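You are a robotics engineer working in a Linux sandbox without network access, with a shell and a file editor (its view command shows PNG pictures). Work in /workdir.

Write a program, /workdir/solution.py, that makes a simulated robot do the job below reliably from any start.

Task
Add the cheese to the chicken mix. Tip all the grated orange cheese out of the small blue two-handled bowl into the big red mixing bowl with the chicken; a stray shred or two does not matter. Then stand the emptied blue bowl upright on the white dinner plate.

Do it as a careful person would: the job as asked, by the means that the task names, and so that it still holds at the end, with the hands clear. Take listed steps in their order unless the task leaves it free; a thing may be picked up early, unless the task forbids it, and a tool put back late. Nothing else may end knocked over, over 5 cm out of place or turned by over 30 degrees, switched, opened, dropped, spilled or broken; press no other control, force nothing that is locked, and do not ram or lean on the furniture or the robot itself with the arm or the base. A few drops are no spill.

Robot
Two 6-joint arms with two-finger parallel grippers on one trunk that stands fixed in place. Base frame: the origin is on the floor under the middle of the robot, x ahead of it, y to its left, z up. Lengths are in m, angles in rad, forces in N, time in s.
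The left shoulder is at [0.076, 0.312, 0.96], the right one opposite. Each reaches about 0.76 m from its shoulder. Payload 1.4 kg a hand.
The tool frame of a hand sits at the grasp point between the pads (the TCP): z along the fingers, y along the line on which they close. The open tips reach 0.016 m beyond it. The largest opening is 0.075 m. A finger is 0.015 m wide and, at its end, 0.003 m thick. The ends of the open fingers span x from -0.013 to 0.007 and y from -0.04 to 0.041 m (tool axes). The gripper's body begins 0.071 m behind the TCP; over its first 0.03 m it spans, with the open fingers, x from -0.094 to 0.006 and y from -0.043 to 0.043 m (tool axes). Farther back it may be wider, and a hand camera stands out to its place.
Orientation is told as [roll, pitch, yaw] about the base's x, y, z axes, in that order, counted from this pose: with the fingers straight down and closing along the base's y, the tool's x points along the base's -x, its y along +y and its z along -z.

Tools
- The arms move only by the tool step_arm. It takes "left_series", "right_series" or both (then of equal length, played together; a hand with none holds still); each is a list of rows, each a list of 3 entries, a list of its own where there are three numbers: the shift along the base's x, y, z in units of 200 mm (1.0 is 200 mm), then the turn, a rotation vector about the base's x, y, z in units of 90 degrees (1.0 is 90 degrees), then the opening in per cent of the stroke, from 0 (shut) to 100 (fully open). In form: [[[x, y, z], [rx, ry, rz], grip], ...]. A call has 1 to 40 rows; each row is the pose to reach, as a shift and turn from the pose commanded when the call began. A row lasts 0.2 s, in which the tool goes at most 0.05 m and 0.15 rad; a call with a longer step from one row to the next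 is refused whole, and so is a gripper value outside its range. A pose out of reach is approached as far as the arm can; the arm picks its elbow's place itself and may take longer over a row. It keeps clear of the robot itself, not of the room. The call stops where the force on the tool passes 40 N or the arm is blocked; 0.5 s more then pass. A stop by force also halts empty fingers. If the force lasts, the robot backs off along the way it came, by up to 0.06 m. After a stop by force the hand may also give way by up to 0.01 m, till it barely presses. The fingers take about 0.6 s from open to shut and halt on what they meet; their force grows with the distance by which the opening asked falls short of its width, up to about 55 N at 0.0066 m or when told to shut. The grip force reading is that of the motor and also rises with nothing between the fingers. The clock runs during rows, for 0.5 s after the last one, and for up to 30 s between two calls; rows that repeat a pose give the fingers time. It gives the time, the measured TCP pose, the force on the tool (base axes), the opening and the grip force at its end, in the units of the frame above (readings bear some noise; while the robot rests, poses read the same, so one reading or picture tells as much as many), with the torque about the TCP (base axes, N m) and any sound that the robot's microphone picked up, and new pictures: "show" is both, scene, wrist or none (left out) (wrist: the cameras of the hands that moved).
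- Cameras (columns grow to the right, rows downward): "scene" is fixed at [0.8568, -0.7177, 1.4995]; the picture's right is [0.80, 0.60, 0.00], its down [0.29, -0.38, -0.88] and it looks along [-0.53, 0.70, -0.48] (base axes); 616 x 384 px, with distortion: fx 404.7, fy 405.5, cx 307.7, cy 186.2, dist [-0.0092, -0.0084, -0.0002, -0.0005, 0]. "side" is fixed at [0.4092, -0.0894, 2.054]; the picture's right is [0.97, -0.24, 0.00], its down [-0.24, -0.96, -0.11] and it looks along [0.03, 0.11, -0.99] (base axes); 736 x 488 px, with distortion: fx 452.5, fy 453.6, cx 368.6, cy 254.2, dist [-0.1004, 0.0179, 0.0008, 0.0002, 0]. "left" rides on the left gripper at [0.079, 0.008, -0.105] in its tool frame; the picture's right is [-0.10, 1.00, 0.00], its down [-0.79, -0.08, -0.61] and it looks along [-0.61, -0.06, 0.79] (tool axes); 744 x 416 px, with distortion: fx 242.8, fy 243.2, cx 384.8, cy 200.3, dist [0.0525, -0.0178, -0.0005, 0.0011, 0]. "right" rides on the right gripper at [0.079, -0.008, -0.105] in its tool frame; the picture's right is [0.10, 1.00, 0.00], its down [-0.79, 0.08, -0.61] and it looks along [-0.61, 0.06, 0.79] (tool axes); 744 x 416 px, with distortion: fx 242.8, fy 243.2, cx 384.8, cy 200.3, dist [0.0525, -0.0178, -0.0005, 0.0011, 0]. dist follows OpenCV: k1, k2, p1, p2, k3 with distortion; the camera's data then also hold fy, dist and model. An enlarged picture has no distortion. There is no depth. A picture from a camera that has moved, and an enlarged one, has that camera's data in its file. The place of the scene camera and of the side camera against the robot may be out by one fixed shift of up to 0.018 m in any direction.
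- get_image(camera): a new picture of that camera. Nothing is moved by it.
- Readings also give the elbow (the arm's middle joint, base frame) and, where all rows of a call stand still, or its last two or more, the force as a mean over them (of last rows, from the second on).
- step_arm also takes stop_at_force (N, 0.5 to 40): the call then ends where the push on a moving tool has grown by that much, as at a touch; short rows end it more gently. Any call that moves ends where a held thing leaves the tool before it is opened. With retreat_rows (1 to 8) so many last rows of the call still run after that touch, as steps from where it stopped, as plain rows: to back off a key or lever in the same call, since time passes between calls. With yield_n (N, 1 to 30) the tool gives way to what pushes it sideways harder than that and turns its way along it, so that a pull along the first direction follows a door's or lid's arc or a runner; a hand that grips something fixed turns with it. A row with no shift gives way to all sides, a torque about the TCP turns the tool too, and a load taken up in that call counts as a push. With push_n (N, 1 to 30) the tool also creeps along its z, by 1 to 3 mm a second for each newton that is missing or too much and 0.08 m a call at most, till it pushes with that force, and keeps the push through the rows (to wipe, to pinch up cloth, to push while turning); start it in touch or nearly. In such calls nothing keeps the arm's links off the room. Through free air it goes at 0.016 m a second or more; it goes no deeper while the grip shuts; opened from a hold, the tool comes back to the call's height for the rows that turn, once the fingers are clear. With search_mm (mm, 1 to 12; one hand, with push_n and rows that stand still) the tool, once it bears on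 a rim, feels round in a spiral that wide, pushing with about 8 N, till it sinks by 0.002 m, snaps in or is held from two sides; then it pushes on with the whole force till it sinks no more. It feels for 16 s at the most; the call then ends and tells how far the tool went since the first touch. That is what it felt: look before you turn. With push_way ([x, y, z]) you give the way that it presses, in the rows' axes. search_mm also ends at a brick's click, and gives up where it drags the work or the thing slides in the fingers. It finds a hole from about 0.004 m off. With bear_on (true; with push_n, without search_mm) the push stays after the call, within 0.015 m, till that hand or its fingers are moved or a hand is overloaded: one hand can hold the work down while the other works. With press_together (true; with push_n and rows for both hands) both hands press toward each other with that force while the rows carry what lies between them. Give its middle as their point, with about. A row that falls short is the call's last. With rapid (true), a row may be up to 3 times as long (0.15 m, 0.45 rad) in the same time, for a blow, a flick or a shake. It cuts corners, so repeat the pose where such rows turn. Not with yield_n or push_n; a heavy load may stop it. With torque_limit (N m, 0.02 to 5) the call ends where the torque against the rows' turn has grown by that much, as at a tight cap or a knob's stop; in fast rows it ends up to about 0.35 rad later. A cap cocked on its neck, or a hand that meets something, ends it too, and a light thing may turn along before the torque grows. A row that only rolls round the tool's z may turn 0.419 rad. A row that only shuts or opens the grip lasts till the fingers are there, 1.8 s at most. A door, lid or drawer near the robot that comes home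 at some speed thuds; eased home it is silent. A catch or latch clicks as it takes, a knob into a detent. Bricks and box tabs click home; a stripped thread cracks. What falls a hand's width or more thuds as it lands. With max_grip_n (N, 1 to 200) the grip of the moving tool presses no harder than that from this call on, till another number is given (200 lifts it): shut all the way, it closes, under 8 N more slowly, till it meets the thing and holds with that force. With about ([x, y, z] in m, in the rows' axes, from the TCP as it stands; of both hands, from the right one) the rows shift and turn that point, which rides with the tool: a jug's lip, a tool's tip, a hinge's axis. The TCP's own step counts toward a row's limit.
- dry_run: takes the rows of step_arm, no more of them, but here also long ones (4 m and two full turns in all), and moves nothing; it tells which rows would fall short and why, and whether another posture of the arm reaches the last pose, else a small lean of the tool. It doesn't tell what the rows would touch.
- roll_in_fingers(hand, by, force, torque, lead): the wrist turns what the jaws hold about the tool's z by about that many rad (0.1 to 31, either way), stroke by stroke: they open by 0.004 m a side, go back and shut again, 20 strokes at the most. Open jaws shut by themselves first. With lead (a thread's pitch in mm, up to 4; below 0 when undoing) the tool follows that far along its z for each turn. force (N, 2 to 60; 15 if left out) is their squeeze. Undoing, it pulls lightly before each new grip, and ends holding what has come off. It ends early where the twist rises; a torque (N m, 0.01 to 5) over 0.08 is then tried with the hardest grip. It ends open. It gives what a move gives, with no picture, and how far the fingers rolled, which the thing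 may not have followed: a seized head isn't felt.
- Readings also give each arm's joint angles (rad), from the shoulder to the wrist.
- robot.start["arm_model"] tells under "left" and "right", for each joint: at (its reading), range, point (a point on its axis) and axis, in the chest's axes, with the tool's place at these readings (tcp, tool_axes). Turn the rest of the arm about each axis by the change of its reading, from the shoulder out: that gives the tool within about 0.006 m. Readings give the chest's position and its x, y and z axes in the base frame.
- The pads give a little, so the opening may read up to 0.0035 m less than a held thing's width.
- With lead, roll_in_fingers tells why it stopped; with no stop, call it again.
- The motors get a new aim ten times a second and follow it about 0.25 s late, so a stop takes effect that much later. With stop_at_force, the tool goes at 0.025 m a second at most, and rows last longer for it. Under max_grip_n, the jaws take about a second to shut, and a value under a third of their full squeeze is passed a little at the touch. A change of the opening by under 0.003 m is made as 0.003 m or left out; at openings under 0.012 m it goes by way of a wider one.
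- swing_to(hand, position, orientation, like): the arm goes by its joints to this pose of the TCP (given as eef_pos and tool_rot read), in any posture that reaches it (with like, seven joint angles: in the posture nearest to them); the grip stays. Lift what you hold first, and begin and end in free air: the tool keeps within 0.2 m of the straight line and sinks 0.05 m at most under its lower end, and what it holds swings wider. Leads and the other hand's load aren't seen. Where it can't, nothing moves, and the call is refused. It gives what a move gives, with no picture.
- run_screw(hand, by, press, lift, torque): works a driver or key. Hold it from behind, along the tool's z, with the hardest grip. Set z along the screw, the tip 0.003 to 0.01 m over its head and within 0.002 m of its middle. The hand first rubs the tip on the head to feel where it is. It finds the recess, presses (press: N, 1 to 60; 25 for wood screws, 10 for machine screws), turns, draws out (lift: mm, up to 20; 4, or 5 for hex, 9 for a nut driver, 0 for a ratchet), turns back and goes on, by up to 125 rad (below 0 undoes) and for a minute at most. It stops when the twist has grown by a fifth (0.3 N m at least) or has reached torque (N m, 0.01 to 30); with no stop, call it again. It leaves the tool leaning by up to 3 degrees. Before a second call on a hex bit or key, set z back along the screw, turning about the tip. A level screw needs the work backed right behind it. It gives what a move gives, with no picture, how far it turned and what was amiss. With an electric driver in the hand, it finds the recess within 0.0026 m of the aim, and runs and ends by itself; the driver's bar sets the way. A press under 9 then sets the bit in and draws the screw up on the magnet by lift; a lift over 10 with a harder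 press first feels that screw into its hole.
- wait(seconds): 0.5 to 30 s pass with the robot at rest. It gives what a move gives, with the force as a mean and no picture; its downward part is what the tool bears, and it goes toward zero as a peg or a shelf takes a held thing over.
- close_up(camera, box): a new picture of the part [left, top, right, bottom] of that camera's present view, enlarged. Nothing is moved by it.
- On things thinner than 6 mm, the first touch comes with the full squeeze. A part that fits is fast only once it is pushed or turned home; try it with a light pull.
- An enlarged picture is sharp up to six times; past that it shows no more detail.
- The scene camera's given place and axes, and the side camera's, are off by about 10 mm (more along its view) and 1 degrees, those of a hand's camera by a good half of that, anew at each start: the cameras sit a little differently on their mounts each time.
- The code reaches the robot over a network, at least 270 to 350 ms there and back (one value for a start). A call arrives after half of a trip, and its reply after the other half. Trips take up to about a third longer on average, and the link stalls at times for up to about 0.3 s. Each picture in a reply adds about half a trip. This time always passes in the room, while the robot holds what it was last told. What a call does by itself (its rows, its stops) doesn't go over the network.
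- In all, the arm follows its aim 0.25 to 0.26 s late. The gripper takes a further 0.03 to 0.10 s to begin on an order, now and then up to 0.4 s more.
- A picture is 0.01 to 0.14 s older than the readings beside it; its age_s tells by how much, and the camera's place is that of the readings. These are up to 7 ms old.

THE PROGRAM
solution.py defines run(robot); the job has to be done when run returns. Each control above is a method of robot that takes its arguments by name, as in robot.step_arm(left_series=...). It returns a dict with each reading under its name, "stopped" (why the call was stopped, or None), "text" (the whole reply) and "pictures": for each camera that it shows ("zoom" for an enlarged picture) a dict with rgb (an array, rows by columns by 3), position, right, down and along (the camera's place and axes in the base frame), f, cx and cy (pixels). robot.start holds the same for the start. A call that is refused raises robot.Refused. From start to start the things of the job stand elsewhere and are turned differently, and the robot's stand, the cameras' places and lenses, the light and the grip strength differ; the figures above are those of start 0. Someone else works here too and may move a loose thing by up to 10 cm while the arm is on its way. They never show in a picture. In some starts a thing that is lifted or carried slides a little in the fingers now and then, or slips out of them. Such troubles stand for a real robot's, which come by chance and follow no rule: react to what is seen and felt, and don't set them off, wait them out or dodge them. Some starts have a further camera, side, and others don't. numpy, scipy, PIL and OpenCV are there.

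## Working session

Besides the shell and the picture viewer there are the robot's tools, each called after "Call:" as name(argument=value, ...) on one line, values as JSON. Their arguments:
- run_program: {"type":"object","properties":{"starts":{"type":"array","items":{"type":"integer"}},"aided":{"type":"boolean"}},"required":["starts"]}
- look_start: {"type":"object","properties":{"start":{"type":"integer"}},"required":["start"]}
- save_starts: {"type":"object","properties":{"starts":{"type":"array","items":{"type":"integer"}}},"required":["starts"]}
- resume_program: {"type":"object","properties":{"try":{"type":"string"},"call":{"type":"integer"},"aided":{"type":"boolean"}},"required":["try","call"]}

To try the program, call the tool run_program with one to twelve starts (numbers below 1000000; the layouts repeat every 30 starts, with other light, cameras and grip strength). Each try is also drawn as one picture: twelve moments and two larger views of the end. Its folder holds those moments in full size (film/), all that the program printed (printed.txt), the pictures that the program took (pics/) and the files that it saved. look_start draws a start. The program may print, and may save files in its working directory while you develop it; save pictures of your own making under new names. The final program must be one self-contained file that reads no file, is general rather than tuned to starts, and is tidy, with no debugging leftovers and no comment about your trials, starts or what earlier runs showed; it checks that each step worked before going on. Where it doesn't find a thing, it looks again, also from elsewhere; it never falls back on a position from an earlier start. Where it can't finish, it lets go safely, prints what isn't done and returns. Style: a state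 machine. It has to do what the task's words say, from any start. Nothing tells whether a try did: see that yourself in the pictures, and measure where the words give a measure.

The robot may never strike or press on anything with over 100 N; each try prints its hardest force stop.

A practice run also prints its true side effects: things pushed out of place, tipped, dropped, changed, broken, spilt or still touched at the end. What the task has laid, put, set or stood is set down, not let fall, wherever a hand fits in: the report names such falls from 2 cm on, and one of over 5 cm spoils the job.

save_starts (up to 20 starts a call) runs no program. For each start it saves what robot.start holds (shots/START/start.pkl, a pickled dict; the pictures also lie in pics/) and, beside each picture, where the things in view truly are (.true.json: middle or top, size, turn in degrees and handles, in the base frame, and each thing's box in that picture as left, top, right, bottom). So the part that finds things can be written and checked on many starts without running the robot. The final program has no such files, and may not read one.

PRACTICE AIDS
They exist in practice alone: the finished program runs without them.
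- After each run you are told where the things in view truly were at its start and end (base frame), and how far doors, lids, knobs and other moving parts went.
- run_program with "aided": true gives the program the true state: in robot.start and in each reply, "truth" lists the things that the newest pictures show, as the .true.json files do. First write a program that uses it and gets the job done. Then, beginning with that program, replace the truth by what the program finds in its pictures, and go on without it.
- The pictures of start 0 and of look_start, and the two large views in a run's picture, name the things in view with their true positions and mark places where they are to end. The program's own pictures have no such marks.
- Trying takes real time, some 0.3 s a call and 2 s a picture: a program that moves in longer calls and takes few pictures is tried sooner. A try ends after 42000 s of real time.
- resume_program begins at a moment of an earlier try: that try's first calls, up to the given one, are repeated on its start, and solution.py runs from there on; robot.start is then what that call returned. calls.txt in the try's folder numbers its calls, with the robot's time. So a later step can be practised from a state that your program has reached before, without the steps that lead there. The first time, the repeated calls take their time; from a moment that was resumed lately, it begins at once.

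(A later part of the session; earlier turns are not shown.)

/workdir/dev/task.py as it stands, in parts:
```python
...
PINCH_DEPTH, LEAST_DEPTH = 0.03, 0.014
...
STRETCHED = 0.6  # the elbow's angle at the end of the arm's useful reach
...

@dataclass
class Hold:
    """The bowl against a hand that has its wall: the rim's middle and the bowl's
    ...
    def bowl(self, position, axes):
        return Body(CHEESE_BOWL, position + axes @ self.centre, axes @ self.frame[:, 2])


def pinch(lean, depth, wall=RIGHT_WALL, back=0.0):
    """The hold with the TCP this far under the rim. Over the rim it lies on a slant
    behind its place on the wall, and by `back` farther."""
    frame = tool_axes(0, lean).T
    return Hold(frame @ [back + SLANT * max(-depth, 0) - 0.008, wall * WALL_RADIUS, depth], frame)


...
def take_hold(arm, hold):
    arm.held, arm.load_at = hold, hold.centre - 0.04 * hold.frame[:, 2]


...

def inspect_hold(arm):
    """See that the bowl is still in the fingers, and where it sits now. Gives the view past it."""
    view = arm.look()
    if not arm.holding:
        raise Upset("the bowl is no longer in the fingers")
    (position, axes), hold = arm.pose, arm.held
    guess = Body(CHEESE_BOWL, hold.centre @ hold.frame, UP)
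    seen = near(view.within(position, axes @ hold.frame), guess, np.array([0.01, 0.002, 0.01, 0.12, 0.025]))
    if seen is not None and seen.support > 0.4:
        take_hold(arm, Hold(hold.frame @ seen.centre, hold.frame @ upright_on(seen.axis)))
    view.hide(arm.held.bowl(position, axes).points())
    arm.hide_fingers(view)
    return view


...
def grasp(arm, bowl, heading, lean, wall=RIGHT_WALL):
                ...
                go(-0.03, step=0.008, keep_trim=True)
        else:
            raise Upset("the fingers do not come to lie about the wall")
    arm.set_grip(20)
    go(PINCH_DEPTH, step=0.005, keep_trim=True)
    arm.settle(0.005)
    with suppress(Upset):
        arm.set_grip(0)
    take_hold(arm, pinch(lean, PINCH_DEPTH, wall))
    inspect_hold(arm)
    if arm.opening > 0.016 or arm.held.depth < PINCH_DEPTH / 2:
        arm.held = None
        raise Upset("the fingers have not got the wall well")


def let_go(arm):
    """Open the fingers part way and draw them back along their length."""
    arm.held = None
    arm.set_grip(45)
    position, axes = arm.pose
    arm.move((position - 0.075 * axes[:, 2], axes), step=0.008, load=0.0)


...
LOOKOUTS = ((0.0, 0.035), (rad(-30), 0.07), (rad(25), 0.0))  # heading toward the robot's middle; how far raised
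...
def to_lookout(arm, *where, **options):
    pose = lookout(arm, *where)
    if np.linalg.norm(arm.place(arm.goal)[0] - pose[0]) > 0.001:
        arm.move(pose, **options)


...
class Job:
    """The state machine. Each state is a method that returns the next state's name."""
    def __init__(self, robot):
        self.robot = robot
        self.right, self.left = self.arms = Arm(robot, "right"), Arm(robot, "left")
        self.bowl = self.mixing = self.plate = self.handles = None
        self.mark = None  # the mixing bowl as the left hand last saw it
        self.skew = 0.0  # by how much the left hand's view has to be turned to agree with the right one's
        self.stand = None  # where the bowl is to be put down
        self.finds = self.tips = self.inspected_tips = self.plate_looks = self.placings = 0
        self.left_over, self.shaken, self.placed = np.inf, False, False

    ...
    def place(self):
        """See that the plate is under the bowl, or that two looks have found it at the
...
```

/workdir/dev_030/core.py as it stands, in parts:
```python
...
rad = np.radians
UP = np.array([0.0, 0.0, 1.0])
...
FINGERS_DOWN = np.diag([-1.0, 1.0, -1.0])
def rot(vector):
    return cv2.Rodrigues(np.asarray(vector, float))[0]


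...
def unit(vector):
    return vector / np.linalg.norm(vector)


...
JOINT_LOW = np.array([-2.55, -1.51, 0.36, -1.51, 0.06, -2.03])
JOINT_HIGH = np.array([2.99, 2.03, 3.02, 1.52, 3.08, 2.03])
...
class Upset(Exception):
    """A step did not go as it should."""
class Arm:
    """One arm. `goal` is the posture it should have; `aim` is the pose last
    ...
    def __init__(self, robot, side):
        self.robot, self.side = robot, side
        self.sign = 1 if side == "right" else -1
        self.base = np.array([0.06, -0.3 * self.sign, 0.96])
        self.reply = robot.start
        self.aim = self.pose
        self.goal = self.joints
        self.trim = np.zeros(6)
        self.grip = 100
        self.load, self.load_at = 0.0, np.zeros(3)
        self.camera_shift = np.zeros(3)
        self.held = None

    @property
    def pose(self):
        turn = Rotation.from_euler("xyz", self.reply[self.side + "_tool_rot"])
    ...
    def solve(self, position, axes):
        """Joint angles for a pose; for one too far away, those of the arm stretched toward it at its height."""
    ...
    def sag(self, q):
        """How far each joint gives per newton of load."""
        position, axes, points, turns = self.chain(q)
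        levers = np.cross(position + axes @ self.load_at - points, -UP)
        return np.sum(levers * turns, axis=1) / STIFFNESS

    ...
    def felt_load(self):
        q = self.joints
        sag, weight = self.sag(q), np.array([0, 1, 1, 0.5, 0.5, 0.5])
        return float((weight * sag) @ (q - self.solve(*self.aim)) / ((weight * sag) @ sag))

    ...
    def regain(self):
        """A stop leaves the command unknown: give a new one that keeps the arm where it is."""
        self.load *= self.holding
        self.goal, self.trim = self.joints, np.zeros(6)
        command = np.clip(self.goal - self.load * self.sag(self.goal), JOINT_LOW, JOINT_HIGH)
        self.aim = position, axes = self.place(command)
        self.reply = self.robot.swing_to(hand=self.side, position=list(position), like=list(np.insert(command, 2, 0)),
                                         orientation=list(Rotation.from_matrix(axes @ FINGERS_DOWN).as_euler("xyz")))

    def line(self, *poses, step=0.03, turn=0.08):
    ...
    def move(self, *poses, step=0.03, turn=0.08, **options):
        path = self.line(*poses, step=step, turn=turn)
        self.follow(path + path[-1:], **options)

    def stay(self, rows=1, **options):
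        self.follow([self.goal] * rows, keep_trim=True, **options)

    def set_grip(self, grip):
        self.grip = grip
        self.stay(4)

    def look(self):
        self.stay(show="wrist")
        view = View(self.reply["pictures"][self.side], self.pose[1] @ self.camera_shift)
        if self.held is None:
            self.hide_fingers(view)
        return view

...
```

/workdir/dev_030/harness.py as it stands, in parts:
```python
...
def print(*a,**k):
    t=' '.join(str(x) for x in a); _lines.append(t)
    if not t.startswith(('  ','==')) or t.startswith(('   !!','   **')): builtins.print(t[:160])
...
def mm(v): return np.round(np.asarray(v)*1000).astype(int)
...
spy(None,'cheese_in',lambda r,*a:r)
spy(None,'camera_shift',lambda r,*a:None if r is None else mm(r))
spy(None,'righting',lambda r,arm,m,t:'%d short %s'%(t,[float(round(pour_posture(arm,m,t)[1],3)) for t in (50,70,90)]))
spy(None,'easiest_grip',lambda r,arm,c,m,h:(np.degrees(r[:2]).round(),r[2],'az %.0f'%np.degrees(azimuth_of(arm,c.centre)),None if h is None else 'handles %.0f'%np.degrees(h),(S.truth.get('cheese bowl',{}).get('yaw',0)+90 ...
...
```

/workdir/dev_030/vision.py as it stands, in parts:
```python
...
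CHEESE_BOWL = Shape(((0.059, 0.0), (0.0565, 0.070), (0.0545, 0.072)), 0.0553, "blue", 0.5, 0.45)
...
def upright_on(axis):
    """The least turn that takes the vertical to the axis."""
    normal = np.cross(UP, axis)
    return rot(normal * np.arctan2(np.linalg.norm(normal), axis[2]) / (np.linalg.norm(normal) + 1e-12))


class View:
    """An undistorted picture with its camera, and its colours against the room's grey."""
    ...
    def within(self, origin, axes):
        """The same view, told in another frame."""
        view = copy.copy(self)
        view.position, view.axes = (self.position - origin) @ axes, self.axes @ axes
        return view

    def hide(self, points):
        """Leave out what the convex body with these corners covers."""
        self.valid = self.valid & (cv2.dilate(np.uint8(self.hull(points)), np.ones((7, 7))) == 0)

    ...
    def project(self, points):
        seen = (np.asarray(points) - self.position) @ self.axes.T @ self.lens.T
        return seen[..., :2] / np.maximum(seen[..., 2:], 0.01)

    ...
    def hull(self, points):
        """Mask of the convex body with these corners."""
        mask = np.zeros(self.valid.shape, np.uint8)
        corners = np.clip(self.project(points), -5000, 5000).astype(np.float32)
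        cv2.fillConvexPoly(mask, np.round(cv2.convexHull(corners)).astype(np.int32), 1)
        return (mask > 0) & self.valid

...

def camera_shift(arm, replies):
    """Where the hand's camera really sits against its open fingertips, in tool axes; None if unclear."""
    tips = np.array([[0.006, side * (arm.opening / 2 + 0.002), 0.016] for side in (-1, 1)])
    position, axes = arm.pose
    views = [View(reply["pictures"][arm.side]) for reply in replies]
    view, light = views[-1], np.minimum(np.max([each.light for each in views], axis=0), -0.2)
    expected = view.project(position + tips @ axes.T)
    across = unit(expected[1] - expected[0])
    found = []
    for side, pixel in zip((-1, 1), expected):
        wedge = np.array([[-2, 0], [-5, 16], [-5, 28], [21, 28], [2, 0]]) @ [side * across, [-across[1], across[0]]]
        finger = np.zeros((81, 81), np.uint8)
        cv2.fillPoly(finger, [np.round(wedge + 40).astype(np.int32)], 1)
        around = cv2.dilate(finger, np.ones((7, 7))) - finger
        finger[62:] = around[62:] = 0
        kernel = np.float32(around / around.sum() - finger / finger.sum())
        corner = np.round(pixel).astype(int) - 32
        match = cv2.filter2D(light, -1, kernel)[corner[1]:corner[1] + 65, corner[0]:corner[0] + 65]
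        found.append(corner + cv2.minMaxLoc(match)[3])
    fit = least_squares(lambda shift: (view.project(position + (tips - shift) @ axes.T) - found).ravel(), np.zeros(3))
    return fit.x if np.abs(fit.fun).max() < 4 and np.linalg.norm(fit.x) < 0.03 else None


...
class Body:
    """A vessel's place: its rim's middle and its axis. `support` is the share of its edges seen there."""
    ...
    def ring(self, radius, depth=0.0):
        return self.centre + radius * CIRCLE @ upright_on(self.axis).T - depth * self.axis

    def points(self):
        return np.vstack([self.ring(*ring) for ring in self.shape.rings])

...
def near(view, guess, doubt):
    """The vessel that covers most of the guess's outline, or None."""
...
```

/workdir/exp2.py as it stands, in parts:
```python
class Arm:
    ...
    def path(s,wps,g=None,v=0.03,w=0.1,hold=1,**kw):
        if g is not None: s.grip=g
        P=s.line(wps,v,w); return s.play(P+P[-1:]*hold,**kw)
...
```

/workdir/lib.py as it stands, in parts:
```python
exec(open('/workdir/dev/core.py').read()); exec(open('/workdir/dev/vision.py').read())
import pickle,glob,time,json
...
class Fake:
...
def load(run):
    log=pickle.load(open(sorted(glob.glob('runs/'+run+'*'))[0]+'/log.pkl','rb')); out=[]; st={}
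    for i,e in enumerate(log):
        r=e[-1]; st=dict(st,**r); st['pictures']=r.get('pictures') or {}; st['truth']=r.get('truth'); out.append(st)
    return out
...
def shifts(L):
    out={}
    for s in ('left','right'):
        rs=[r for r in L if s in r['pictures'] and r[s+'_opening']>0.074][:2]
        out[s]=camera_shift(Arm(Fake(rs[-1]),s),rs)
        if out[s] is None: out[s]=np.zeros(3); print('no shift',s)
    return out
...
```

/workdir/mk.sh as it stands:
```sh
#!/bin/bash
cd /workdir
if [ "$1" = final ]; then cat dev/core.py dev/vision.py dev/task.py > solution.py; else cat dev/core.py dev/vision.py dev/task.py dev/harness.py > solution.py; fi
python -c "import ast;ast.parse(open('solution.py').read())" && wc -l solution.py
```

```bash
cd /workdir; cp -r dev dev_032; python - <<'E'
def sub(p,a,b):
    s=open(p).read(); assert s.count(a)==1,(p,a); open(p,'w').write(s.replace(a,b))

# 1. fingertips
s=open('dev/vision.py').read()
i=s.index('def camera_shift'); j=s.index('@dataclass\nclass Body')
s=s[:i]+'''def fingertip(light, pixel, outward, down):
    """The end of the dark finger that points up at about this pixel."""
    wedge = np.array([[-2, 0], [-5, 16], [-5, 28], [21, 28], [2, 0]]) @ [outward, down]
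    finger = np.zeros((81, 81), np.uint8)
    cv2.fillPoly(finger, [np.round(wedge + 40).astype(np.int32)], 1)
    around = cv2.dilate(finger, np.ones((7, 7))) - finger
    finger[62:] = around[62:] = 0
    match = cv2.filter2D(light, -1, np.float32(around / around.sum() - finger / finger.sum()))
    x, y = np.round(pixel).astype(int) - 32
    x, y = np.array([x, y]) + cv2.minMaxLoc(match[y:y + 65, x:x + 65])[3] - 16
    patch = light[y:y + 33, x:x + 33]
    labels = cv2.connectedComponents(np.uint8(patch < (patch[26, 16] + patch.max()) / 2))[1]
    dark = np.argwhere(labels == labels[26, 16])[:, ::-1] + [x, y]
    return dark[dark @ down < (dark @ down).min() + 2].mean(axis=0)


def camera_shift(arm, replies):
    """Where the hand's camera really sits against its open fingertips, in tool axes, and by how many
    pixels that misses them. The brightest of the replies' pictures leaves the fingers alone dark."""
    tips = np.array([[0.0065, side * (arm.opening / 2 + 0.002), 0.016] for side in (-1, 1)])
    position, axes = arm.pose
    views = [View(reply["pictures"][arm.side]) for reply in replies]
    view, light = views[-1], np.minimum(np.max([each.light for each in views], axis=0), -0.2)
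    expected = view.project(position + tips @ axes.T)
    across = unit(expected[1] - expected[0])
    found = [fingertip(light, pixel, side * across, across[::-1] * [-1, 1]) for side, pixel in zip((-1, 1), expected)]
    fit = least_squares(lambda shift: (view.project(position + (tips - shift) @ axes.T) - found).ravel(),
                        np.zeros(3), bounds=(-0.02, 0.02))
    return fit.x, np.abs(fit.fun).max()


'''+s[j:]
open('dev/vision.py','w').write(s)
sub('dev/task.py','''            arm.look()
            shift = camera_shift(arm, [self.robot.start, arm.reply])
            arm.camera_shift = np.zeros(3) if shift is None else shift
''','''            replies = [self.robot.start]
            for heading, raised in LOOKOUTS:
                to_lookout(arm, heading * arm.sign, raised)
                arm.look()
                replies.append(arm.reply)
                arm.camera_shift, miss = camera_shift(arm, replies)
                if miss < 1.5:
                    break
''')

# 2. a stop takes both commands
sub('dev/core.py','''        self.held = None

    @property
    def pose''','''        self.held = self.other = None

    @property
    def pose''')
sub('dev/core.py','''        """A stop leaves the command unknown: give a new one that keeps the arm where it is."""
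        self.load *= self.holding
        self.goal, self.trim = self.joints, np.zeros(6)
        command = np.clip(self.goal - self.load * self.sag(self.goal), JOINT_LOW, JOINT_HIGH)
        self.aim = position, axes = self.place(command)
        self.reply = self.robot.swing_to(hand=self.side, position=list(position), like=list(np.insert(command, 2, 0)),
                                         orientation=list(Rotation.from_matrix(axes @ FINGERS_DOWN).as_euler("xyz")))
''','''        """A stop leaves both arms' commands unknown: keep this arm where it is, and the other where it was."""
        self.load *= self.holding
        self.goal, self.trim = self.joints, np.zeros(6)
        self.aim = self.place(np.clip(self.goal - self.load * self.sag(self.goal), JOINT_LOW, JOINT_HIGH))
        self.other.reply = self.reply
        for arm in self, self.other:
            arm.restate()

    def restate(self):
        """Give the aim as a pose of its own rather than as a step from the last command."""
        position, axes = self.aim
        try:
            self.reply = self.robot.swing_to(
                hand=self.side, position=list(position), like=list(np.insert(self.solve(position, axes), 2, 0)),
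                orientation=list(Rotation.from_matrix(axes @ FINGERS_DOWN).as_euler("xyz")))
        except self.robot.Refused:
            self.aim = self.pose
''')
sub('dev/task.py','''        self.bowl = self.mixing = self.plate = self.handles = None
''','''        self.right.other, self.left.other = self.left, self.right
        self.bowl = self.mixing = self.plate = self.handles = None
''')

# 3. a new grip has to be seen
sub('dev/task.py','''def inspect_hold(arm):
    """See that the bowl is still in the fingers, and where it sits now. Gives the view past it."""
    view = arm.look()
    if not arm.holding:
        raise Upset("the bowl is no longer in the fingers")
    (position, axes), hold = arm.pose, arm.held
    guess = Body(CHEESE_BOWL, hold.centre @ hold.frame, UP)
    seen = near(view.within(position, axes @ hold.frame), guess, np.array([0.01, 0.002, 0.01, 0.12, 0.025]))
    if seen is not None and seen.support > 0.4:
        take_hold(arm, Hold(hold.frame @ seen.centre, hold.frame @ upright_on(seen.axis)))
    view.hide(arm.held.bowl(position, axes).points())
''','''def hold_in(view, arm):
    """The hold that this view shows: the bowl's outline fits, and the top of its wall is blue. None if unclear."""
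    (position, axes), hold = arm.pose, arm.held
    view = view.within(position, axes @ hold.frame)
    seen = near(view, Body(CHEESE_BOWL, hold.centre @ hold.frame, UP), np.array([0.01, 0.002, 0.01, 0.12, 0.025]))
    if seen is None or seen.support < 0.4:
        return None
    rim = seen.ring(CHEESE_BOWL.rings[0][0])
    top = view.hull(np.vstack([rim, rim - 0.02 * seen.axis])) & ~view.hull(rim)
    if np.sum(view.tint["blue"][top] > 0.08) < 0.65 * top.sum():
        return None
    return Hold(hold.frame @ seen.centre, hold.frame @ upright_on(seen.axis))


def inspect_hold(arm):
    """See that the bowl is still in the fingers, and where it sits now. Gives the view past it."""
    view = arm.look()
    if not arm.holding:
        raise Upset("the bowl is no longer in the fingers")
    take_hold(arm, hold_in(view, arm) or arm.held)
    view.hide(arm.held.bowl(*arm.pose).points())
''')
sub('dev/task.py','''    take_hold(arm, pinch(lean, PINCH_DEPTH, wall))
    inspect_hold(arm)
    if arm.opening > 0.016 or arm.held.depth < PINCH_DEPTH / 2:
        arm.held = None
        raise Upset("the fingers have not got the wall well")
''','''    take_hold(arm, pinch(lean, PINCH_DEPTH, wall))
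    hold = hold_in(arm.look(), arm)
    if hold is None or hold.depth < 0.6 * PINCH_DEPTH or not 0.006 < arm.opening < 0.016:
        arm.held = None
        raise Upset("the fingers have not got the wall well")
    take_hold(arm, hold)
''')

# 4. retreat within reach
sub('dev/task.py','''    """Open the fingers part way and draw them back along their length."""
    arm.held = None
    arm.set_grip(45)
    position, axes = arm.pose
    arm.move((position - 0.075 * axes[:, 2], axes), step=0.008, load=0.0)
''','''    """Open the fingers part way and draw them back along their length, leaning them if the arm is too short."""
    arm.held = None
    arm.set_grip(45)
    position, axes = arm.pose
    for lean in rad(np.arange(0, 36, 5)):
        leant = axes @ rot([0, -lean, 0])
        clear = position - 0.075 * leant[:, 2], leant
        if arm.solve(*clear)[2] > STRETCHED:
            break
    arm.move(clear, step=0.008, load=0.0)
''')
sub('dev/harness.py',"lambda r,*a:None if r is None else mm(r))\nspy(None,'righting'","lambda r,*a:(mm(r[0]),round(r[1],1)))\nspy(None,'hold_in',lambda r,v,arm:'NONE' if r is None else '%s depth %.0f lean %.0f open %.1f'%(arm.side[0],1000*r.depth,np.degrees(r.lean),1000*arm.opening))\nspy(None,'righting'")
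sub('lib.py',"out[s]=camera_shift(Arm(Fake(rs[-1]),s),rs)","out[s]=camera_shift(Arm(Fake(rs[-1]),s),rs)[0]")
E
./mk.sh
cat > t54.py <<'E'
from lib import *
exec(open('dev/task.py').read())
import os,re
from multiprocessing import Pool
D=pickle.load(open('cset.pkl','rb'))
o=[(st,s)+camera_shift(Arm(Fake(rs[1]),s),rs) for st,s,rs in D]
print([(a,b,np.round(c*1000),round(d,1)) for a,b,c,d in o if d>1.3 or a=='171']); print(np.mean([x[2] for x in o],0),np.abs([x[2] for x in o if x[3]<1.5]).max(0))
def one(d):
    out=[]
    ls=open(d+'/detail.txt').read().split('\n'); L=load(d[5:])
    if L[0]['time_s']>0: return out
    sh=shifts(L); st=None; held={}
    for i,l in enumerate(ls):
        if l.startswith('=='): st=l.split()[2]
        m=re.search(r'(\d+) inspect_hold (\w) .*depth (-?\d+) lean (-?\d+) side \S+ open ([\d.]+)',l)
        if m:
            s='left' if m[2]=='l' else 'right'; r=L[int(m[1])]; a=Arm(Fake(r),s)
            if 'sight_bowl' in ls[i-1]+ls[i-2] or s not in held: held[s]=pinch(rad(int(m[4])),PINCH_DEPTH,1 if int(l.split('[')[1].split()[1])>0 else -1)
            a.held=held[s]; h=hold_in(view(r,s,sh),a)
            out.append((d[5:],int(m[1]),st,int(m[3]),int(m[4]),float(m[5]),h and (round(h.depth*1000),round(np.degrees(h.lean)))))
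            held[s]=h or held[s]
    return out
ds=[d for d in sorted(glob.glob('runs/02[4-9]*')+glob.glob('runs/03*')) if os.path.exists(d+'/detail.txt')]
cv2.setNumThreads(1)
R=sum(Pool(4).map(one,ds),[])
print(len(R))
for x in R:
    if x[-1] is None or abs(x[-1][0]-x[3])>6 or abs(x[-1][1]-x[4])>7: print(x)
E
OMP_NUM_THREADS=1 python t54.py
```

```text
1372 solution.py
[('171', 'left', array([12.,  7., -8.]), np.float64(0.2)), ('171', 'right', array([ 0.,  1., -2.]), np.float64(0.3)), ('38', 'left', array([1., 5., 6.]), np.float64(3.4)), ('118', 'left', array([-1., -4.,  1.]), np.float64(4.5)), ('7', 'left', array([-1.,  3.,  0.]), np.float64(1.4)), ('31', 'left', array([ 4.,  2., -6.]), np.float64(1.5)), ('23', 'right', array([ 4.,  2., -8.]), np.float64(3.1)), ('123', 'right', array([ 11.,   0., -18.]), np.float64(6.4))]
[0.0015 0.0004 0.0004] [0.0145 0.0083 0.0138]
378
('026_start53', 60, 'hand_over', 7, 44, 9.8, (19, 49))
('033_start171', 70, 'hand_over', -5, 52, 5.4, None)
```

```bash
cd /workdir; sed -i 's/\[\[0.0065, side/[[0.0055, side/' dev/vision.py; sed -i 's/hold.depth < 0.6 \* PINCH_DEPTH or not 0.006 < arm.opening/hold.depth < 0.7 * PINCH_DEPTH or not 0.005 < arm.opening/' dev/task.py; grep -n "0.0055\|0.7 \* PINCH" dev/*.py; ./mk.sh
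```

```text
dev/task.py:210:    if hold is None or hold.depth < 0.7 * PINCH_DEPTH or not 0.005 < arm.opening < 0.016:
dev/vision.py:120:    tips = np.array([[0.0055, side * (arm.opening / 2 + 0.002), 0.016] for side in (-1, 1)])
1372 solution.py
```

Call:
run_program(starts=[171,166,123,118,53,160], aided=true)

```text
start 171: the program ran to its end; ended at 196 s after 86 calls; force stops 0; side effects: none; picture: runs/035_start171/film.png
truly, at the start (base frame, m): cheese bowl middle [0.555, -0.357, 0.946], turned 97.0 degrees; mixing bowl middle [0.67, -0.08, 0.966], turned -90.0 degrees; dinner plate middle [0.619, 0.23, 0.922], turned -89.0 degrees; top worktop unit drawer middle [0.708, 0.32, 0.78], slid to 0.0 (shut 0.0, open 0.475); right pan cupboard door middle [0.509, -0.553, 0.511], turned to 0.0 degrees (shut 0.0, open 108.0)
truly, at the end (base frame, m): cheese bowl middle [0.629, 0.226, 0.952], turned -95.0 degrees; mixing bowl middle [0.67, -0.08, 0.966], turned -90.0 degrees; dinner plate middle [0.619, 0.23, 0.922], turned -89.0 degrees
truly, parts that move: top worktop unit drawer slides from 0 (shut) to 475 (open) mm: 0 at the start, 0 to 0 on the way, 0 at the end; right pan cupboard door turns from 0 (shut) to 108 (open) degrees: 0 at the start, 0 to 0 on the way, 0 at the end; second worktop unit drawer slides from 0 (shut) to 475 (open) mm: 0 at the start, 0 to 0 on the way, 0 at the end
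states prepare survey find pick pour inspect hand_over withdraw shake_out seek_plate place check

start 166: the program ran to its end; ended at 198 s after 81 calls; force stops 0; side effects: none; picture: runs/035_start166/film.png
truly, at the start (base frame, m): cheese bowl middle [0.574, -0.381, 0.946], turned 176.0 degrees; mixing bowl middle [0.67, -0.08, 0.966], turned -90.0 degrees; dinner plate middle [0.574, 0.254, 0.922], turned 84.0 degrees; top worktop unit drawer middle [0.708, 0.32, 0.78], slid to 0.0 (shut 0.0, open 0.475); right pan cupboard door middle [0.509, -0.553, 0.511], turned to 0.0 degrees (shut 0.0, open 108.0)
truly, at the end (base frame, m): cheese bowl middle [0.58, 0.253, 0.952], turned 33.0 degrees; mixing bowl middle [0.67, -0.08, 0.966], turned -90.0 degrees; dinner plate middle [0.574, 0.254, 0.922], turned 84.0 degrees
truly, parts that move: top worktop unit drawer slides from 0 (shut) to 475 (open) mm: 0 at the start, 0 to 0 on the way, 0 at the end; right pan cupboard door turns from 0 (shut) to 108 (open) degrees: 0 at the start, 0 to 0 on the way, 0 at the end; second worktop unit drawer slides from 0 (shut) to 475 (open) mm: 0 at the start, 0 to 0 on the way, 0 at the end
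states prepare survey find pick pour inspect hand_over withdraw shake_out seek_plate place check

start 123: the program ran to its end; ended at 198 s after 87 calls; force stops 0; side effects: none; picture: runs/035_start123/film.png
truly, at the start (base frame, m): cheese bowl middle [0.454, -0.302, 0.946], turned 171.0 degrees; mixing bowl middle [0.57, 0.02, 0.966], turned -90.0 degrees; dinner plate middle [0.501, 0.382, 0.922], turned -179.0 degrees; wooden spoon middle [0.687, -0.295, 0.922], turned -89.0 degrees; right pan cupboard door middle [0.409, -0.453, 0.511], turned to 0.0 degrees (shut 0.0, open 108.0); spoon rest middle [0.687, -0.285, 0.917], turned -89.0 degrees; top worktop unit drawer middle [0.608, 0.42, 0.78], slid to 0.0 (shut 0.0, open 0.475)
truly, at the end (base frame, m): cheese bowl middle [0.506, 0.381, 0.952], turned -68.0 degrees; mixing bowl middle [0.57, 0.02, 0.966], turned -90.0 degrees; dinner plate middle [0.501, 0.382, 0.922], turned -178.0 degrees
truly, parts that move: right pan cupboard door turns from 0 (shut) to 108 (open) degrees: 0 at the start, 0 to 0 on the way, 0 at the end; top worktop unit drawer slides from 0 (shut) to 475 (open) mm: 0 at the start, 0 to 0 on the way, 0 at the end; second worktop unit drawer slides from 0 (shut) to 475 (open) mm: 0 at the start, 0 to 0 on the way, 0 at the end
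states prepare survey find pick pour inspect hand_over withdraw shake_out seek_plate place check

start 118: the program ran to its end; ended at 198 s after 84 calls; force stops 0; side effects: none; picture: runs/035_start118/film.png
truly, at the start (base frame, m): cheese bowl middle [0.484, -0.398, 0.946], turned -99.0 degrees; mixing bowl middle [0.611, -0.042, 0.966], turned 95.0 degrees; dinner plate middle [0.491, 0.291, 0.922], turned 177.0 degrees; right pan cupboard door middle [0.409, -0.553, 0.511], turned to 0.0 degrees (shut 0.0, open 108.0); wooden spoon middle [0.687, -0.395, 0.922], turned -89.0 degrees; spoon rest middle [0.687, -0.385, 0.917], turned -89.0 degrees; ramekin middle [0.73, -0.625, 0.939], turned -90.0 degrees
truly, at the end (base frame, m): cheese bowl middle [0.493, 0.29, 0.952], turned 90.0 degrees; mixing bowl middle [0.611, -0.042, 0.966], turned 95.0 degrees; dinner plate middle [0.491, 0.291, 0.922], turned 178.0 degrees
truly, parts that move: right pan cupboard door turns from 0 (shut) to 108 (open) degrees: 0 at the start, 0 to 0 on the way, 0 at the end; top worktop unit drawer slides from 0 (shut) to 475 (open) mm: 0 at the start, 0 to 0 on the way, 0 at the end; second worktop unit drawer slides from 0 (shut) to 475 (open) mm: 0 at the start, 0 to 0 on the way, 0 at the end
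states prepare survey find pick pour inspect hand_over withdraw shake_out seek_plate place check

start 53: the program ran to its end; ended at 195 s after 84 calls; force stops 0; side effects: none; picture: runs/035_start53/film.png
truly, at the start (base frame, m): cheese bowl middle [0.522, -0.22, 0.946], turned 100.0 degrees; mixing bowl middle [0.57, 0.02, 0.966], turned -90.0 degrees; dinner plate middle [0.487, 0.35, 0.922], turned 84.0 degrees; spoon rest middle [0.687, -0.285, 0.917], turned -89.0 degrees; wooden spoon middle [0.687, -0.295, 0.922], turned -89.0 degrees; right pan cupboard door middle [0.409, -0.453, 0.511], turned to 0.0 degrees (shut 0.0, open 108.0)
truly, at the end (base frame, m): cheese bowl middle [0.49, 0.347, 0.952], turned -95.0 degrees; mixing bowl middle [0.57, 0.02, 0.966], turned -90.0 degrees; dinner plate middle [0.487, 0.35, 0.922], turned 84.0 degrees
truly, parts that move: right pan cupboard door turns from 0 (shut) to 108 (open) degrees: 0 at the start, 0 to 0 on the way, 0 at the end; top worktop unit drawer slides from 0 (shut) to 475 (open) mm: 0 at the start, 0 to 0 on the way, 0 at the end; second worktop unit drawer slides from 0 (shut) to 475 (open) mm: 0 at the start, 0 to 0 on the way, 0 at the end
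states prepare survey find pick pour inspect hand_over withdraw shake_out seek_plate place check

start 160: the program ran to its end; ended at 194 s after 85 calls; force stops 0; side effects: none; picture: runs/035_start160/film.png
truly, at the start (base frame, m): cheese bowl middle [0.576, -0.469, 0.946], turned 31.0 degrees; mixing bowl middle [0.612, -0.044, 0.966], turned -171.0 degrees; dinner plate middle [0.578, 0.261, 0.922], turned 1.0 degrees; top worktop unit drawer middle [0.708, 0.32, 0.78], slid to 0.0 (shut 0.0, open 0.475); right pan cupboard door middle [0.509, -0.553, 0.511], turned to 0.0 degrees (shut 0.0, open 108.0)
truly, at the end (base frame, m): cheese bowl middle [0.583, 0.26, 0.952], turned -133.0 degrees; mixing bowl middle [0.612, -0.044, 0.966], turned -171.0 degrees; dinner plate middle [0.578, 0.261, 0.922], turned 1.0 degrees
truly, parts that move: top worktop unit drawer slides from 0 (shut) to 475 (open) mm: 0 at the start, 0 to 0 on the way, 0 at the end; right pan cupboard door turns from 0 (shut) to 108 (open) degrees: 0 at the start, 0 to 0 on the way, 0 at the end; second worktop unit drawer slides from 0 (shut) to 475 (open) mm: 0 at the start, 0 to 0 on the way, 0 at the end
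states prepare survey find pick pour inspect hand_over withdraw shake_out seek_plate place check
```

```bash
cd /workdir; grep -h "camera_shift\|hold_in" runs/035*/detail.txt | awk '{printf "%s | ", $0} /camera_shift/{printf "\n"}' | sed 's/  */ /g; s/hold_in //g; s/depth /d/g; s/lean /l/g; s/open /o/g' | cut -c1-420; cat > dev/e5.py <<'E'


def run(robot):
    np.set_printoptions(precision=3,suppress=True)
    l,r=Arm(robot,'left'),Arm(robot,'right'); l.other,r.other=r,l; l.grip=0
    print('joints',l.joints,'lean',np.degrees(np.arccos(-l.pose[1][2,2])))
    p,a=l.pose; print('old retreat would end at',l.solve(p-0.075*a[:,2],a))
    l.regain()
    try:
        let_go(l); print('joints',l.joints,'lean',np.degrees(np.arccos(-l.pose[1][2,2])),l.reply['left_force'])
        to_lookout(l)
    except Upset as e: print(e)
E
cat dev/core.py dev/vision.py dev/task.py dev/e5.py > solution.py
```

```text
 2 camera_shift (array([ 4, -4, -5]), np.float64(0.6)) | 
 4 camera_shift (array([-2, -4, 1]), np.float64(4.2)) | 
 6 camera_shift (array([ 3, -2, -3]), np.float64(1.3)) | 
 27 r d35 l46 o10.6 | 29 r d35 l43 o10.3 | 32 r d34 l45 o10.3 | 35 r d35 l44 o10.3 | 41 r d37 l42 o10.3 | 44 r d35 l44 o10.3 | 57 l d29 l50 o11.0 | 65 l d29 l48 o11.0 | 68 l d29 l49 o11.0 | 70 l d29 l50 o11.0 | 72 l d30 l48 o11.0 | 74 l d29 l50 o11.0 | 2 camera_shift (array([ 9, 1, -19]), np.float64(7.1)) | 
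 4 camera_shift (array([ 8, -1, -8]), np.float64(0.5)) | 
 6 camera_shift (array([-4, 4, 1]), np.float64(1.1)) | 
 27 r d30 l44 o9.4 | 29 r d31 l39 o7.0 | 32 r d28 l41 o7.0 | 35 r d28 l35 o6.0 | 41 r d29 l34 o6.0 | 44 r d29 l35 o6.0 | 60 l d31 l47 o9.6 | 68 l d31 l47 o9.6 | 71 l d30 l49 o9.6 | 73 l d28 l39 o7.7 | 75 l d27 l36 o7.2 | 77 l d27 l36 o7.2 | 2 camera_shift (array([ 1, -1, -2]), np.float64(0.4)) | 
 4 camera_shift (array([ 7, 3, -9]), np.float64(0.2)) | 
 27 r d34 l47 o10.3 | 29 r d36 l39 o8.3 | 32 r d37 l39 o8.3 | 35 r d33 l34 o6.0 | 41 r d35 l33 o6.0 | 44 r d27 l29 o5.1 | 58 l d29 l48 o9.4 | 66 l d27 l45 o8.0 | 69 l d26 l44 o8.0 | 71 l d21 l35 o6.0 | 73 l d20 l33 o5.3 | 75 l d19 l30 o4.8 | 2 camera_shift (array([ 2, -6, -7]), np.float64(0.3)) | 
 4 camera_shift (array([-4, 2, 10]), np.float64(0.4)) | 
 24 r d30 l41 o8.0 | 26 r d31 l42 o7.8 | 29 r d30 l42 o7.8 | 32 r d28 l35 o5.9 | 38 r d29 l35 o5.8 | 41 r d28 l31 o5.3 | 54 l d29 l48 o10.4 | 62 l d28 l47 o10.2 | 65 l d29 l43 o9.3 | 67 l d29 l37 o7.9 | 69 l d27 l35 o7.3 | 71 l d25 l29 o6.3 | 2 camera_shift (array([-1, 0, -2]), np.float64(0.2)) | 
 4 camera_shift (array([11, 7, -8]), np.float64(0.1)) | 
 29 r d26 l48 o9.7 | 31 r d28 l45 o9.5 | 34 r d27 l45 o9.5 | 37 r d27 l43 o9.2 | 43 r d27 l43 o9.2 | 46 r d29 l43 o9.2 | 59 l d27 l48 o10.2 | 67 l d29 l46 o10.0 | 70 l d27 l48 o10.0 | 72 l d26 l48 o10.0 | 74 l d27 l48 o10.0 | 76 l d28 l47 o10.0 | 2 camera_shift (array([3, 1, 3]), np.float64(0.1)) | 
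 4 camera_shift (array([-6, 0, 5]), np.float64(1.1)) | 
 25 r d32 l46 o10.1 | 27 r d32 l46 o10.1 | 30 r d32 l46 o10.1 | 33 r d32 l46 o10.1 | 39 r d32 l47 o9.8 | 42 r d32 l46 o9.8 | 57 l d24 l49 o9.1 | 65 l d24 l47 o9.1 | 68 l d22 l50 o9.1 | 70 l d22 l48 o8.8 | 72 l d22 l49 o8.8 | 74 l d22 l48 o8.8 | 
```

Call:
resume_program(try="032_start166", call=90, aided=true)

```text
start 166: the program ran to its end; ended at 237 s after 5 calls; force stops 0; side effects: none; picture: runs/036_start166/film.png
truly, at the start (base frame, m): cheese bowl middle [0.574, -0.381, 0.946], turned 176.0 degrees; mixing bowl middle [0.67, -0.08, 0.966], turned -90.0 degrees; dinner plate middle [0.574, 0.254, 0.922], turned 84.0 degrees; top worktop unit drawer middle [0.708, 0.32, 0.78], slid to 0.0 (shut 0.0, open 0.475); right pan cupboard door middle [0.509, -0.553, 0.511], turned to 0.0 degrees (shut 0.0, open 108.0)
truly, at the end (base frame, m): cheese bowl middle [0.554, 0.26, 0.952], turned -1.0 degrees; mixing bowl middle [0.67, -0.08, 0.966], turned -90.0 degrees; dinner plate middle [0.574, 0.254, 0.922], turned 84.0 degrees
truly, parts that move: top worktop unit drawer slides from 0 (shut) to 475 (open) mm: 0 at the start, 0 to 0 on the way, 0 at the end; right pan cupboard door turns from 0 (shut) to 108 (open) degrees: 0 at the start, 0 to 0 on the way, 0 at the end; second worktop unit drawer slides from 0 (shut) to 475 (open) mm: 0 at the start, 0 to 0 on the way, 0 at the end
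joints [ 0.188  0.732  0.813  1.273  1.464 -0.44 ] lean 19.488460414479672
old retreat would end at [ 0.17   0.819  0.34   1.661  1.459 -0.457]
joints [ 0.15   0.595  0.802  1.366  1.415 -0.463] lean 23.4254727141847 [7.5, -2.1, 2.6]
```

```bash
cd /workdir; cat > dev/e6.py <<'E'

_prep=Job.prepare
def _p(self):
    r=_prep(self); self.true_shift=self.left.camera_shift; self.left.camera_shift=np.zeros(3); self.tries=0; return r
Job.prepare=_p
_ho=Job.hand_over
def _h(self):
    self.tries+=1
    if self.tries>4: self.left.camera_shift=self.true_shift
    return _ho(self)
Job.hand_over=_h
E
cat dev/core.py dev/vision.py dev/task.py dev/harness.py dev/e6.py > solution.py
```

```text
(no output)
```

Call:
run_program(starts=[171], aided=true)

```text
start 171: the program ran to its end; ended at 225 s after 98 calls; force stops 0; side effects: none; picture: runs/037_start171/film.png
truly, at the start (base frame, m): cheese bowl middle [0.555, -0.357, 0.946], turned 97.0 degrees; mixing bowl middle [0.67, -0.08, 0.966], turned -90.0 degrees; dinner plate middle [0.619, 0.23, 0.922], turned -89.0 degrees; top worktop unit drawer middle [0.708, 0.32, 0.78], slid to 0.0 (shut 0.0, open 0.475); right pan cupboard door middle [0.509, -0.553, 0.511], turned to 0.0 degrees (shut 0.0, open 108.0)
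truly, at the end (base frame, m): cheese bowl middle [0.625, 0.227, 0.952], turned -93.0 degrees; mixing bowl middle [0.67, -0.08, 0.966], turned -90.0 degrees; dinner plate middle [0.619, 0.23, 0.922], turned -89.0 degrees
truly, parts that move: top worktop unit drawer slides from 0 (shut) to 475 (open) mm: 0 at the start, 0 to 0 on the way, 0 at the end; right pan cupboard door turns from 0 (shut) to 108 (open) degrees: 0 at the start, 0 to 0 on the way, 0 at the end; second worktop unit drawer slides from 0 (shut) to 475 (open) mm: 0 at the start, 0 to 0 on the way, 0 at the end
states prepare survey find pick pour inspect pour inspect hand_over withdraw shake_out seek_plate place check
```

```bash
cd /workdir; grep -A16 "hand_over t" runs/037_start171/detail.txt | cut -c1-170 | grep -v "red at"; echo; grep -A16 "hand_over t" runs/035_start171/detail.txt | cut -c1-170 | grep -v "red at"; sed -i 's/self.left.camera_shift=np.zeros(3)/self.left.camera_shift=-0.6*self.true_shift/; s/self.tries>4/self.tries>3/' dev/e6.py; cat dev/core.py dev/vision.py dev/task.py dev/harness.py dev/e6.py > solution.py
```

```text
== 51 hand_over t 120
   54 hold_in r depth 31 lean 43 open 9.2
   54 inspect_hold r c [-5 53 31] depth 31 lean 43 side 2 open 9.2 W 4.2/4.2 err [ 6 -5 -5] tilt 27
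   57 sight_bowl l blue at [ 258  -20 1131] ax [-26.   1.] sup 0.71 err [ -1 -24   7] miss [ 0  3 -3]
   61 sight_bowl l blue at [ 255  -12 1131] ax [-26.   1.] sup 0.67 err [ -6 -18   7] miss [0 1 0]
   64 sight_bowl l blue at [ 254  -14 1130] ax [-27.   0.] sup 0.59 err [ -7 -18   7] miss [0 1 2]
   71 hold_in l depth 40 lean 41 open 10.6
== 71 withdraw t 158
   75 let_go r W 4.3 miss [ -4  -8 -18]
== 78 carry_on t 174
   79 hold_in l depth 39 lean 43 open 10.6
   79 inspect_hold l c [ 7 46 39] depth 39 lean 43 side -0 open 10.6 W 2.5/4.2 err [ -9 -19   9] tilt 24
== 79 shake_out t 175
   82 hold_in l depth 38 lean 46 open 10.6

== 43 hand_over t 93
   46 hold_in r depth 29 lean 43 open 9.2
   46 inspect_hold r c [-5 53 29] depth 29 lean 43 side 2 open 9.2 W 4.1/4.2 err [ 6 -5 -4] tilt 27
   49 sight_bowl l blue at [ 265   -7 1131] ax [-27.   1.] sup 0.74 err [  5 -11   8] miss [ 1  3 -4]
   53 sight_bowl l blue at [ 262    0 1132] ax [-26.   0.] sup 0.65 err [ 2 -5  9] miss [0 0 1]
   55 sight_bowl l blue at [ 262   -2 1132] ax [-26.   0.] sup 0.63 err [ 1 -7  8] miss [0 0 2]
   59 hold_in l depth 27 lean 48 open 10.2
== 59 withdraw t 127
   63 let_go r W 0.6 miss [ 3 -6 -1]
== 66 carry_on t 143
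   67 hold_in l depth 29 lean 46 open 10.0
   67 inspect_hold l c [-6 54 29] depth 29 lean 46 side 0 open 10.0 W 3.7/4.2 err [ 0 -5 12] tilt 27
== 67 shake_out t 144
   70 hold_in l depth 27 lean 48 open 10.0
```

Call:
run_program(starts=[171], aided=true)

```text
start 171: the program ran to its end; ended at 341 s after 158 calls; force stops 0; side effects: none; picture: runs/038_start171/film.png
truly, at the start (base frame, m): cheese bowl middle [0.555, -0.357, 0.946], turned 97.0 degrees; mixing bowl middle [0.67, -0.08, 0.966], turned -90.0 degrees; dinner plate middle [0.619, 0.23, 0.922], turned -89.0 degrees; top worktop unit drawer middle [0.708, 0.32, 0.78], slid to 0.0 (shut 0.0, open 0.475); right pan cupboard door middle [0.509, -0.553, 0.511], turned to 0.0 degrees (shut 0.0, open 108.0)
truly, at the end (base frame, m): cheese bowl middle [0.63, 0.225, 0.952], turned -94.0 degrees; mixing bowl middle [0.67, -0.08, 0.966], turned -90.0 degrees; dinner plate middle [0.619, 0.23, 0.922], turned -89.0 degrees
truly, parts that move: top worktop unit drawer slides from 0 (shut) to 475 (open) mm: 0 at the start, 0 to 0 on the way, 0 at the end; right pan cupboard door turns from 0 (shut) to 108 (open) degrees: 0 at the start, 0 to 0 on the way, 0 at the end; second worktop unit drawer slides from 0 (shut) to 475 (open) mm: 0 at the start, 0 to 0 on the way, 0 at the end
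hand_over: the fingers have not got the wall well
hand_over: the fingers have not got the wall well
hand_over: the fingers have not got the wall well
states prepare survey find pick pour inspect hand_over recover hand_over recover hand_over recover hand_over withdraw shake_out seek_plate place check
```

```bash
cd /workdir; cat > dev/e7.py <<'E'


def run(robot):
    np.set_printoptions(precision=4,suppress=True)
    l,r=Arm(robot,'left'),Arm(robot,'right'); l.other,r.other=r,l
    r.grip=0; take_hold(r,pinch(rad(41),0.029)); r.load=4.2; r.regain(); r.stay(4)
    print('before',r.pose[0],r.felt_load())
    for k in range(3):
        p,a=l.place(l.goal)
        try: l.move((p+[0,0,0.04*(-1)**k],a),step=0.004,stop_at_force=0.5); print('no stop')
        except Upset as e: print(str(e)[:60])
        r.stay(4); print('after',r.pose[0],r.felt_load(),r.opening)
E
cat dev/core.py dev/vision.py dev/task.py dev/e7.py > solution.py
```

```text
(no output)
```

Call:
resume_program(try="033_start171", call=53, aided=true)

```text
start 171: the program ran to its end; ended at 148 s after 15 calls; force stops 0; side effects: cheese bowl is still touched; picture: runs/039_start171/film.png
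truly, at the start (base frame, m): cheese bowl middle [0.555, -0.357, 0.946], turned 97.0 degrees; mixing bowl middle [0.67, -0.08, 0.966], turned -90.0 degrees; dinner plate middle [0.619, 0.23, 0.922], turned -89.0 degrees; top worktop unit drawer middle [0.708, 0.32, 0.78], slid to 0.0 (shut 0.0, open 0.475); right pan cupboard door middle [0.509, -0.553, 0.511], turned to 0.0 degrees (shut 0.0, open 108.0)
truly, at the end (base frame, m): cheese bowl middle [0.277, 0.004, 1.079], turned -171.0 degrees; mixing bowl middle [0.67, -0.08, 0.966], turned -90.0 degrees; dinner plate middle [0.619, 0.23, 0.922], turned -89.0 degrees
truly, parts that move: top worktop unit drawer slides from 0 (shut) to 475 (open) mm: 0 at the start, 0 to 0 on the way, 0 at the end; right pan cupboard door turns from 0 (shut) to 108 (open) degrees: 0 at the start, 0 to 0 on the way, 0 at the end
before [0.3298 0.0022 1.1142] 4.308989130569191
stopped in row 2 (left hand): the force on the tool changed 
after [0.328  0.0017 1.1052] 5.850787039876971 0.0089
stopped in row 2 (left hand): the force on the tool changed 
after [0.3285 0.0019 1.1038] 6.143502339650099 0.0089
stopped in row 2 (left hand): the force on the tool changed 
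after [0.3287 0.0027 1.1031] 6.236431272048024 0.0089
```

```bash
cd /workdir; ./mk.sh final; cp solution.py sol_040.py; python -m pyflakes solution.py 2>&1 | head; grep -n "open(\|pickle\|truth" solution.py; diff sol_032.py solution.py | grep '^>' | cut -c1-170
```

```text
1284 solution.py
python3.13: No module named pyflakes
>         self.held = self.other = None
>         """A stop leaves both arms' commands unknown: keep this arm where it is, and the other where it was."""
>         self.aim = self.place(np.clip(self.goal - self.load * self.sag(self.goal), JOINT_LOW, JOINT_HIGH))
>         self.other.reply = self.reply
>         for arm in self, self.other:
>             arm.restate()
> 
>     def restate(self):
>         """Give the aim as a pose of its own rather than as a step from the last command."""
>         position, axes = self.aim
>         try:
>             self.reply = self.robot.swing_to(
>                 hand=self.side, position=list(position), like=list(np.insert(self.solve(position, axes), 2, 0)),
>                 orientation=list(Rotation.from_matrix(axes @ FINGERS_DOWN).as_euler("xyz")))
>         except self.robot.Refused:
>             self.aim = self.pose
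> def fingertip(light, pixel, outward, down):
>     """The end of the dark finger that points up at about this pixel."""
>     wedge = np.array([[-2, 0], [-5, 16], [-5, 28], [21, 28], [2, 0]]) @ [outward, down]
>     finger = np.zeros((81, 81), np.uint8)
>     cv2.fillPoly(finger, [np.round(wedge + 40).astype(np.int32)], 1)
>     around = cv2.dilate(finger, np.ones((7, 7))) - finger
>     finger[62:] = around[62:] = 0
>     match = cv2.filter2D(light, -1, np.float32(around / around.sum() - finger / finger.sum()))
>     x, y = np.round(pixel).astype(int) - 32
>     x, y = np.array([x, y]) + cv2.minMaxLoc(match[y:y + 65, x:x + 65])[3] - 16
>     patch = light[y:y + 33, x:x + 33]
>     labels = cv2.connectedComponents(np.uint8(patch < (patch[26, 16] + patch.max()) / 2))[1]
>     dark = np.argwhere(labels == labels[26, 16])[:, ::-1] + [x, y]
>     return dark[dark @ down < (dark @ down).min() + 2].mean(axis=0)
> 
> 
>     """Where the hand's camera really sits against its open fingertips, in tool axes, and by how many
>     pixels that misses them. The brightest of the replies' pictures leaves the fingers alone dark."""
>     tips = np.array([[0.0055, side * (arm.opening / 2 + 0.002), 0.016] for side in (-1, 1)])
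>     found = [fingertip(light, pixel, side * across, across[::-1] * [-1, 1]) for side, pixel in zip((-1, 1), expected)]
>     fit = least_squares(lambda shift: (view.project(position + (tips - shift) @ axes.T) - found).ravel(),
>                         np.zeros(3), bounds=(-0.02, 0.02))
>     return fit.x, np.abs(fit.fun).max()
> def hold_in(view, arm):
>     """The hold that this view shows: the bowl's outline fits, and the top of its wall is blue. None if unclear."""
>     (position, axes), hold = arm.pose, arm.held
>     view = view.within(position, axes @ hold.frame)
>     seen = near(view, Body(CHEESE_BOWL, hold.centre @ hold.frame, UP), np.array([0.01, 0.002, 0.01, 0.12, 0.025]))
>     if seen is None or seen.support < 0.4:
>         return None
>     rim = seen.ring(CHEESE_BOWL.rings[0][0])
>     top = view.hull(np.vstack([rim, rim - 0.02 * seen.axis])) & ~view.hull(rim)
>     if np.sum(view.tint["blue"][top] > 0.08) < 0.65 * top.sum():
>         return None
>     return Hold(hold.frame @ seen.centre, hold.frame @ upright_on(seen.axis))
> 
> 
>     take_hold(arm, hold_in(view, arm) or arm.held)
>     view.hide(arm.held.bowl(*arm.pose).points())
>     hold = hold_in(arm.look(), arm)
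>     if hold is None or hold.depth < 0.7 * PINCH_DEPTH or not 0.005 < arm.opening < 0.016:
>     take_hold(arm, hold)
>     """Open the fingers part way and draw them back along their length, leaning them if the arm is too short."""
>     for lean in rad(np.arange(0, 36, 5)):
>         leant = axes @ rot([0, -lean, 0])
>         clear = position - 0.075 * leant[:, 2], leant
>         if arm.solve(*clear)[2] > STRETCHED:
>             break
>     arm.move(clear, step=0.008, load=0.0)
>         self.right.other, self.left.other = self.left, self.right
>             replies = [self.robot.start]
>             for heading, raised in LOOKOUTS:
>                 to_lookout(arm, heading * arm.sign, raised)
>                 arm.look()
>                 replies.append(arm.reply)
>                 arm.camera_shift, miss = camera_shift(arm, replies)
>                 if miss < 1.5:
>                     break
```

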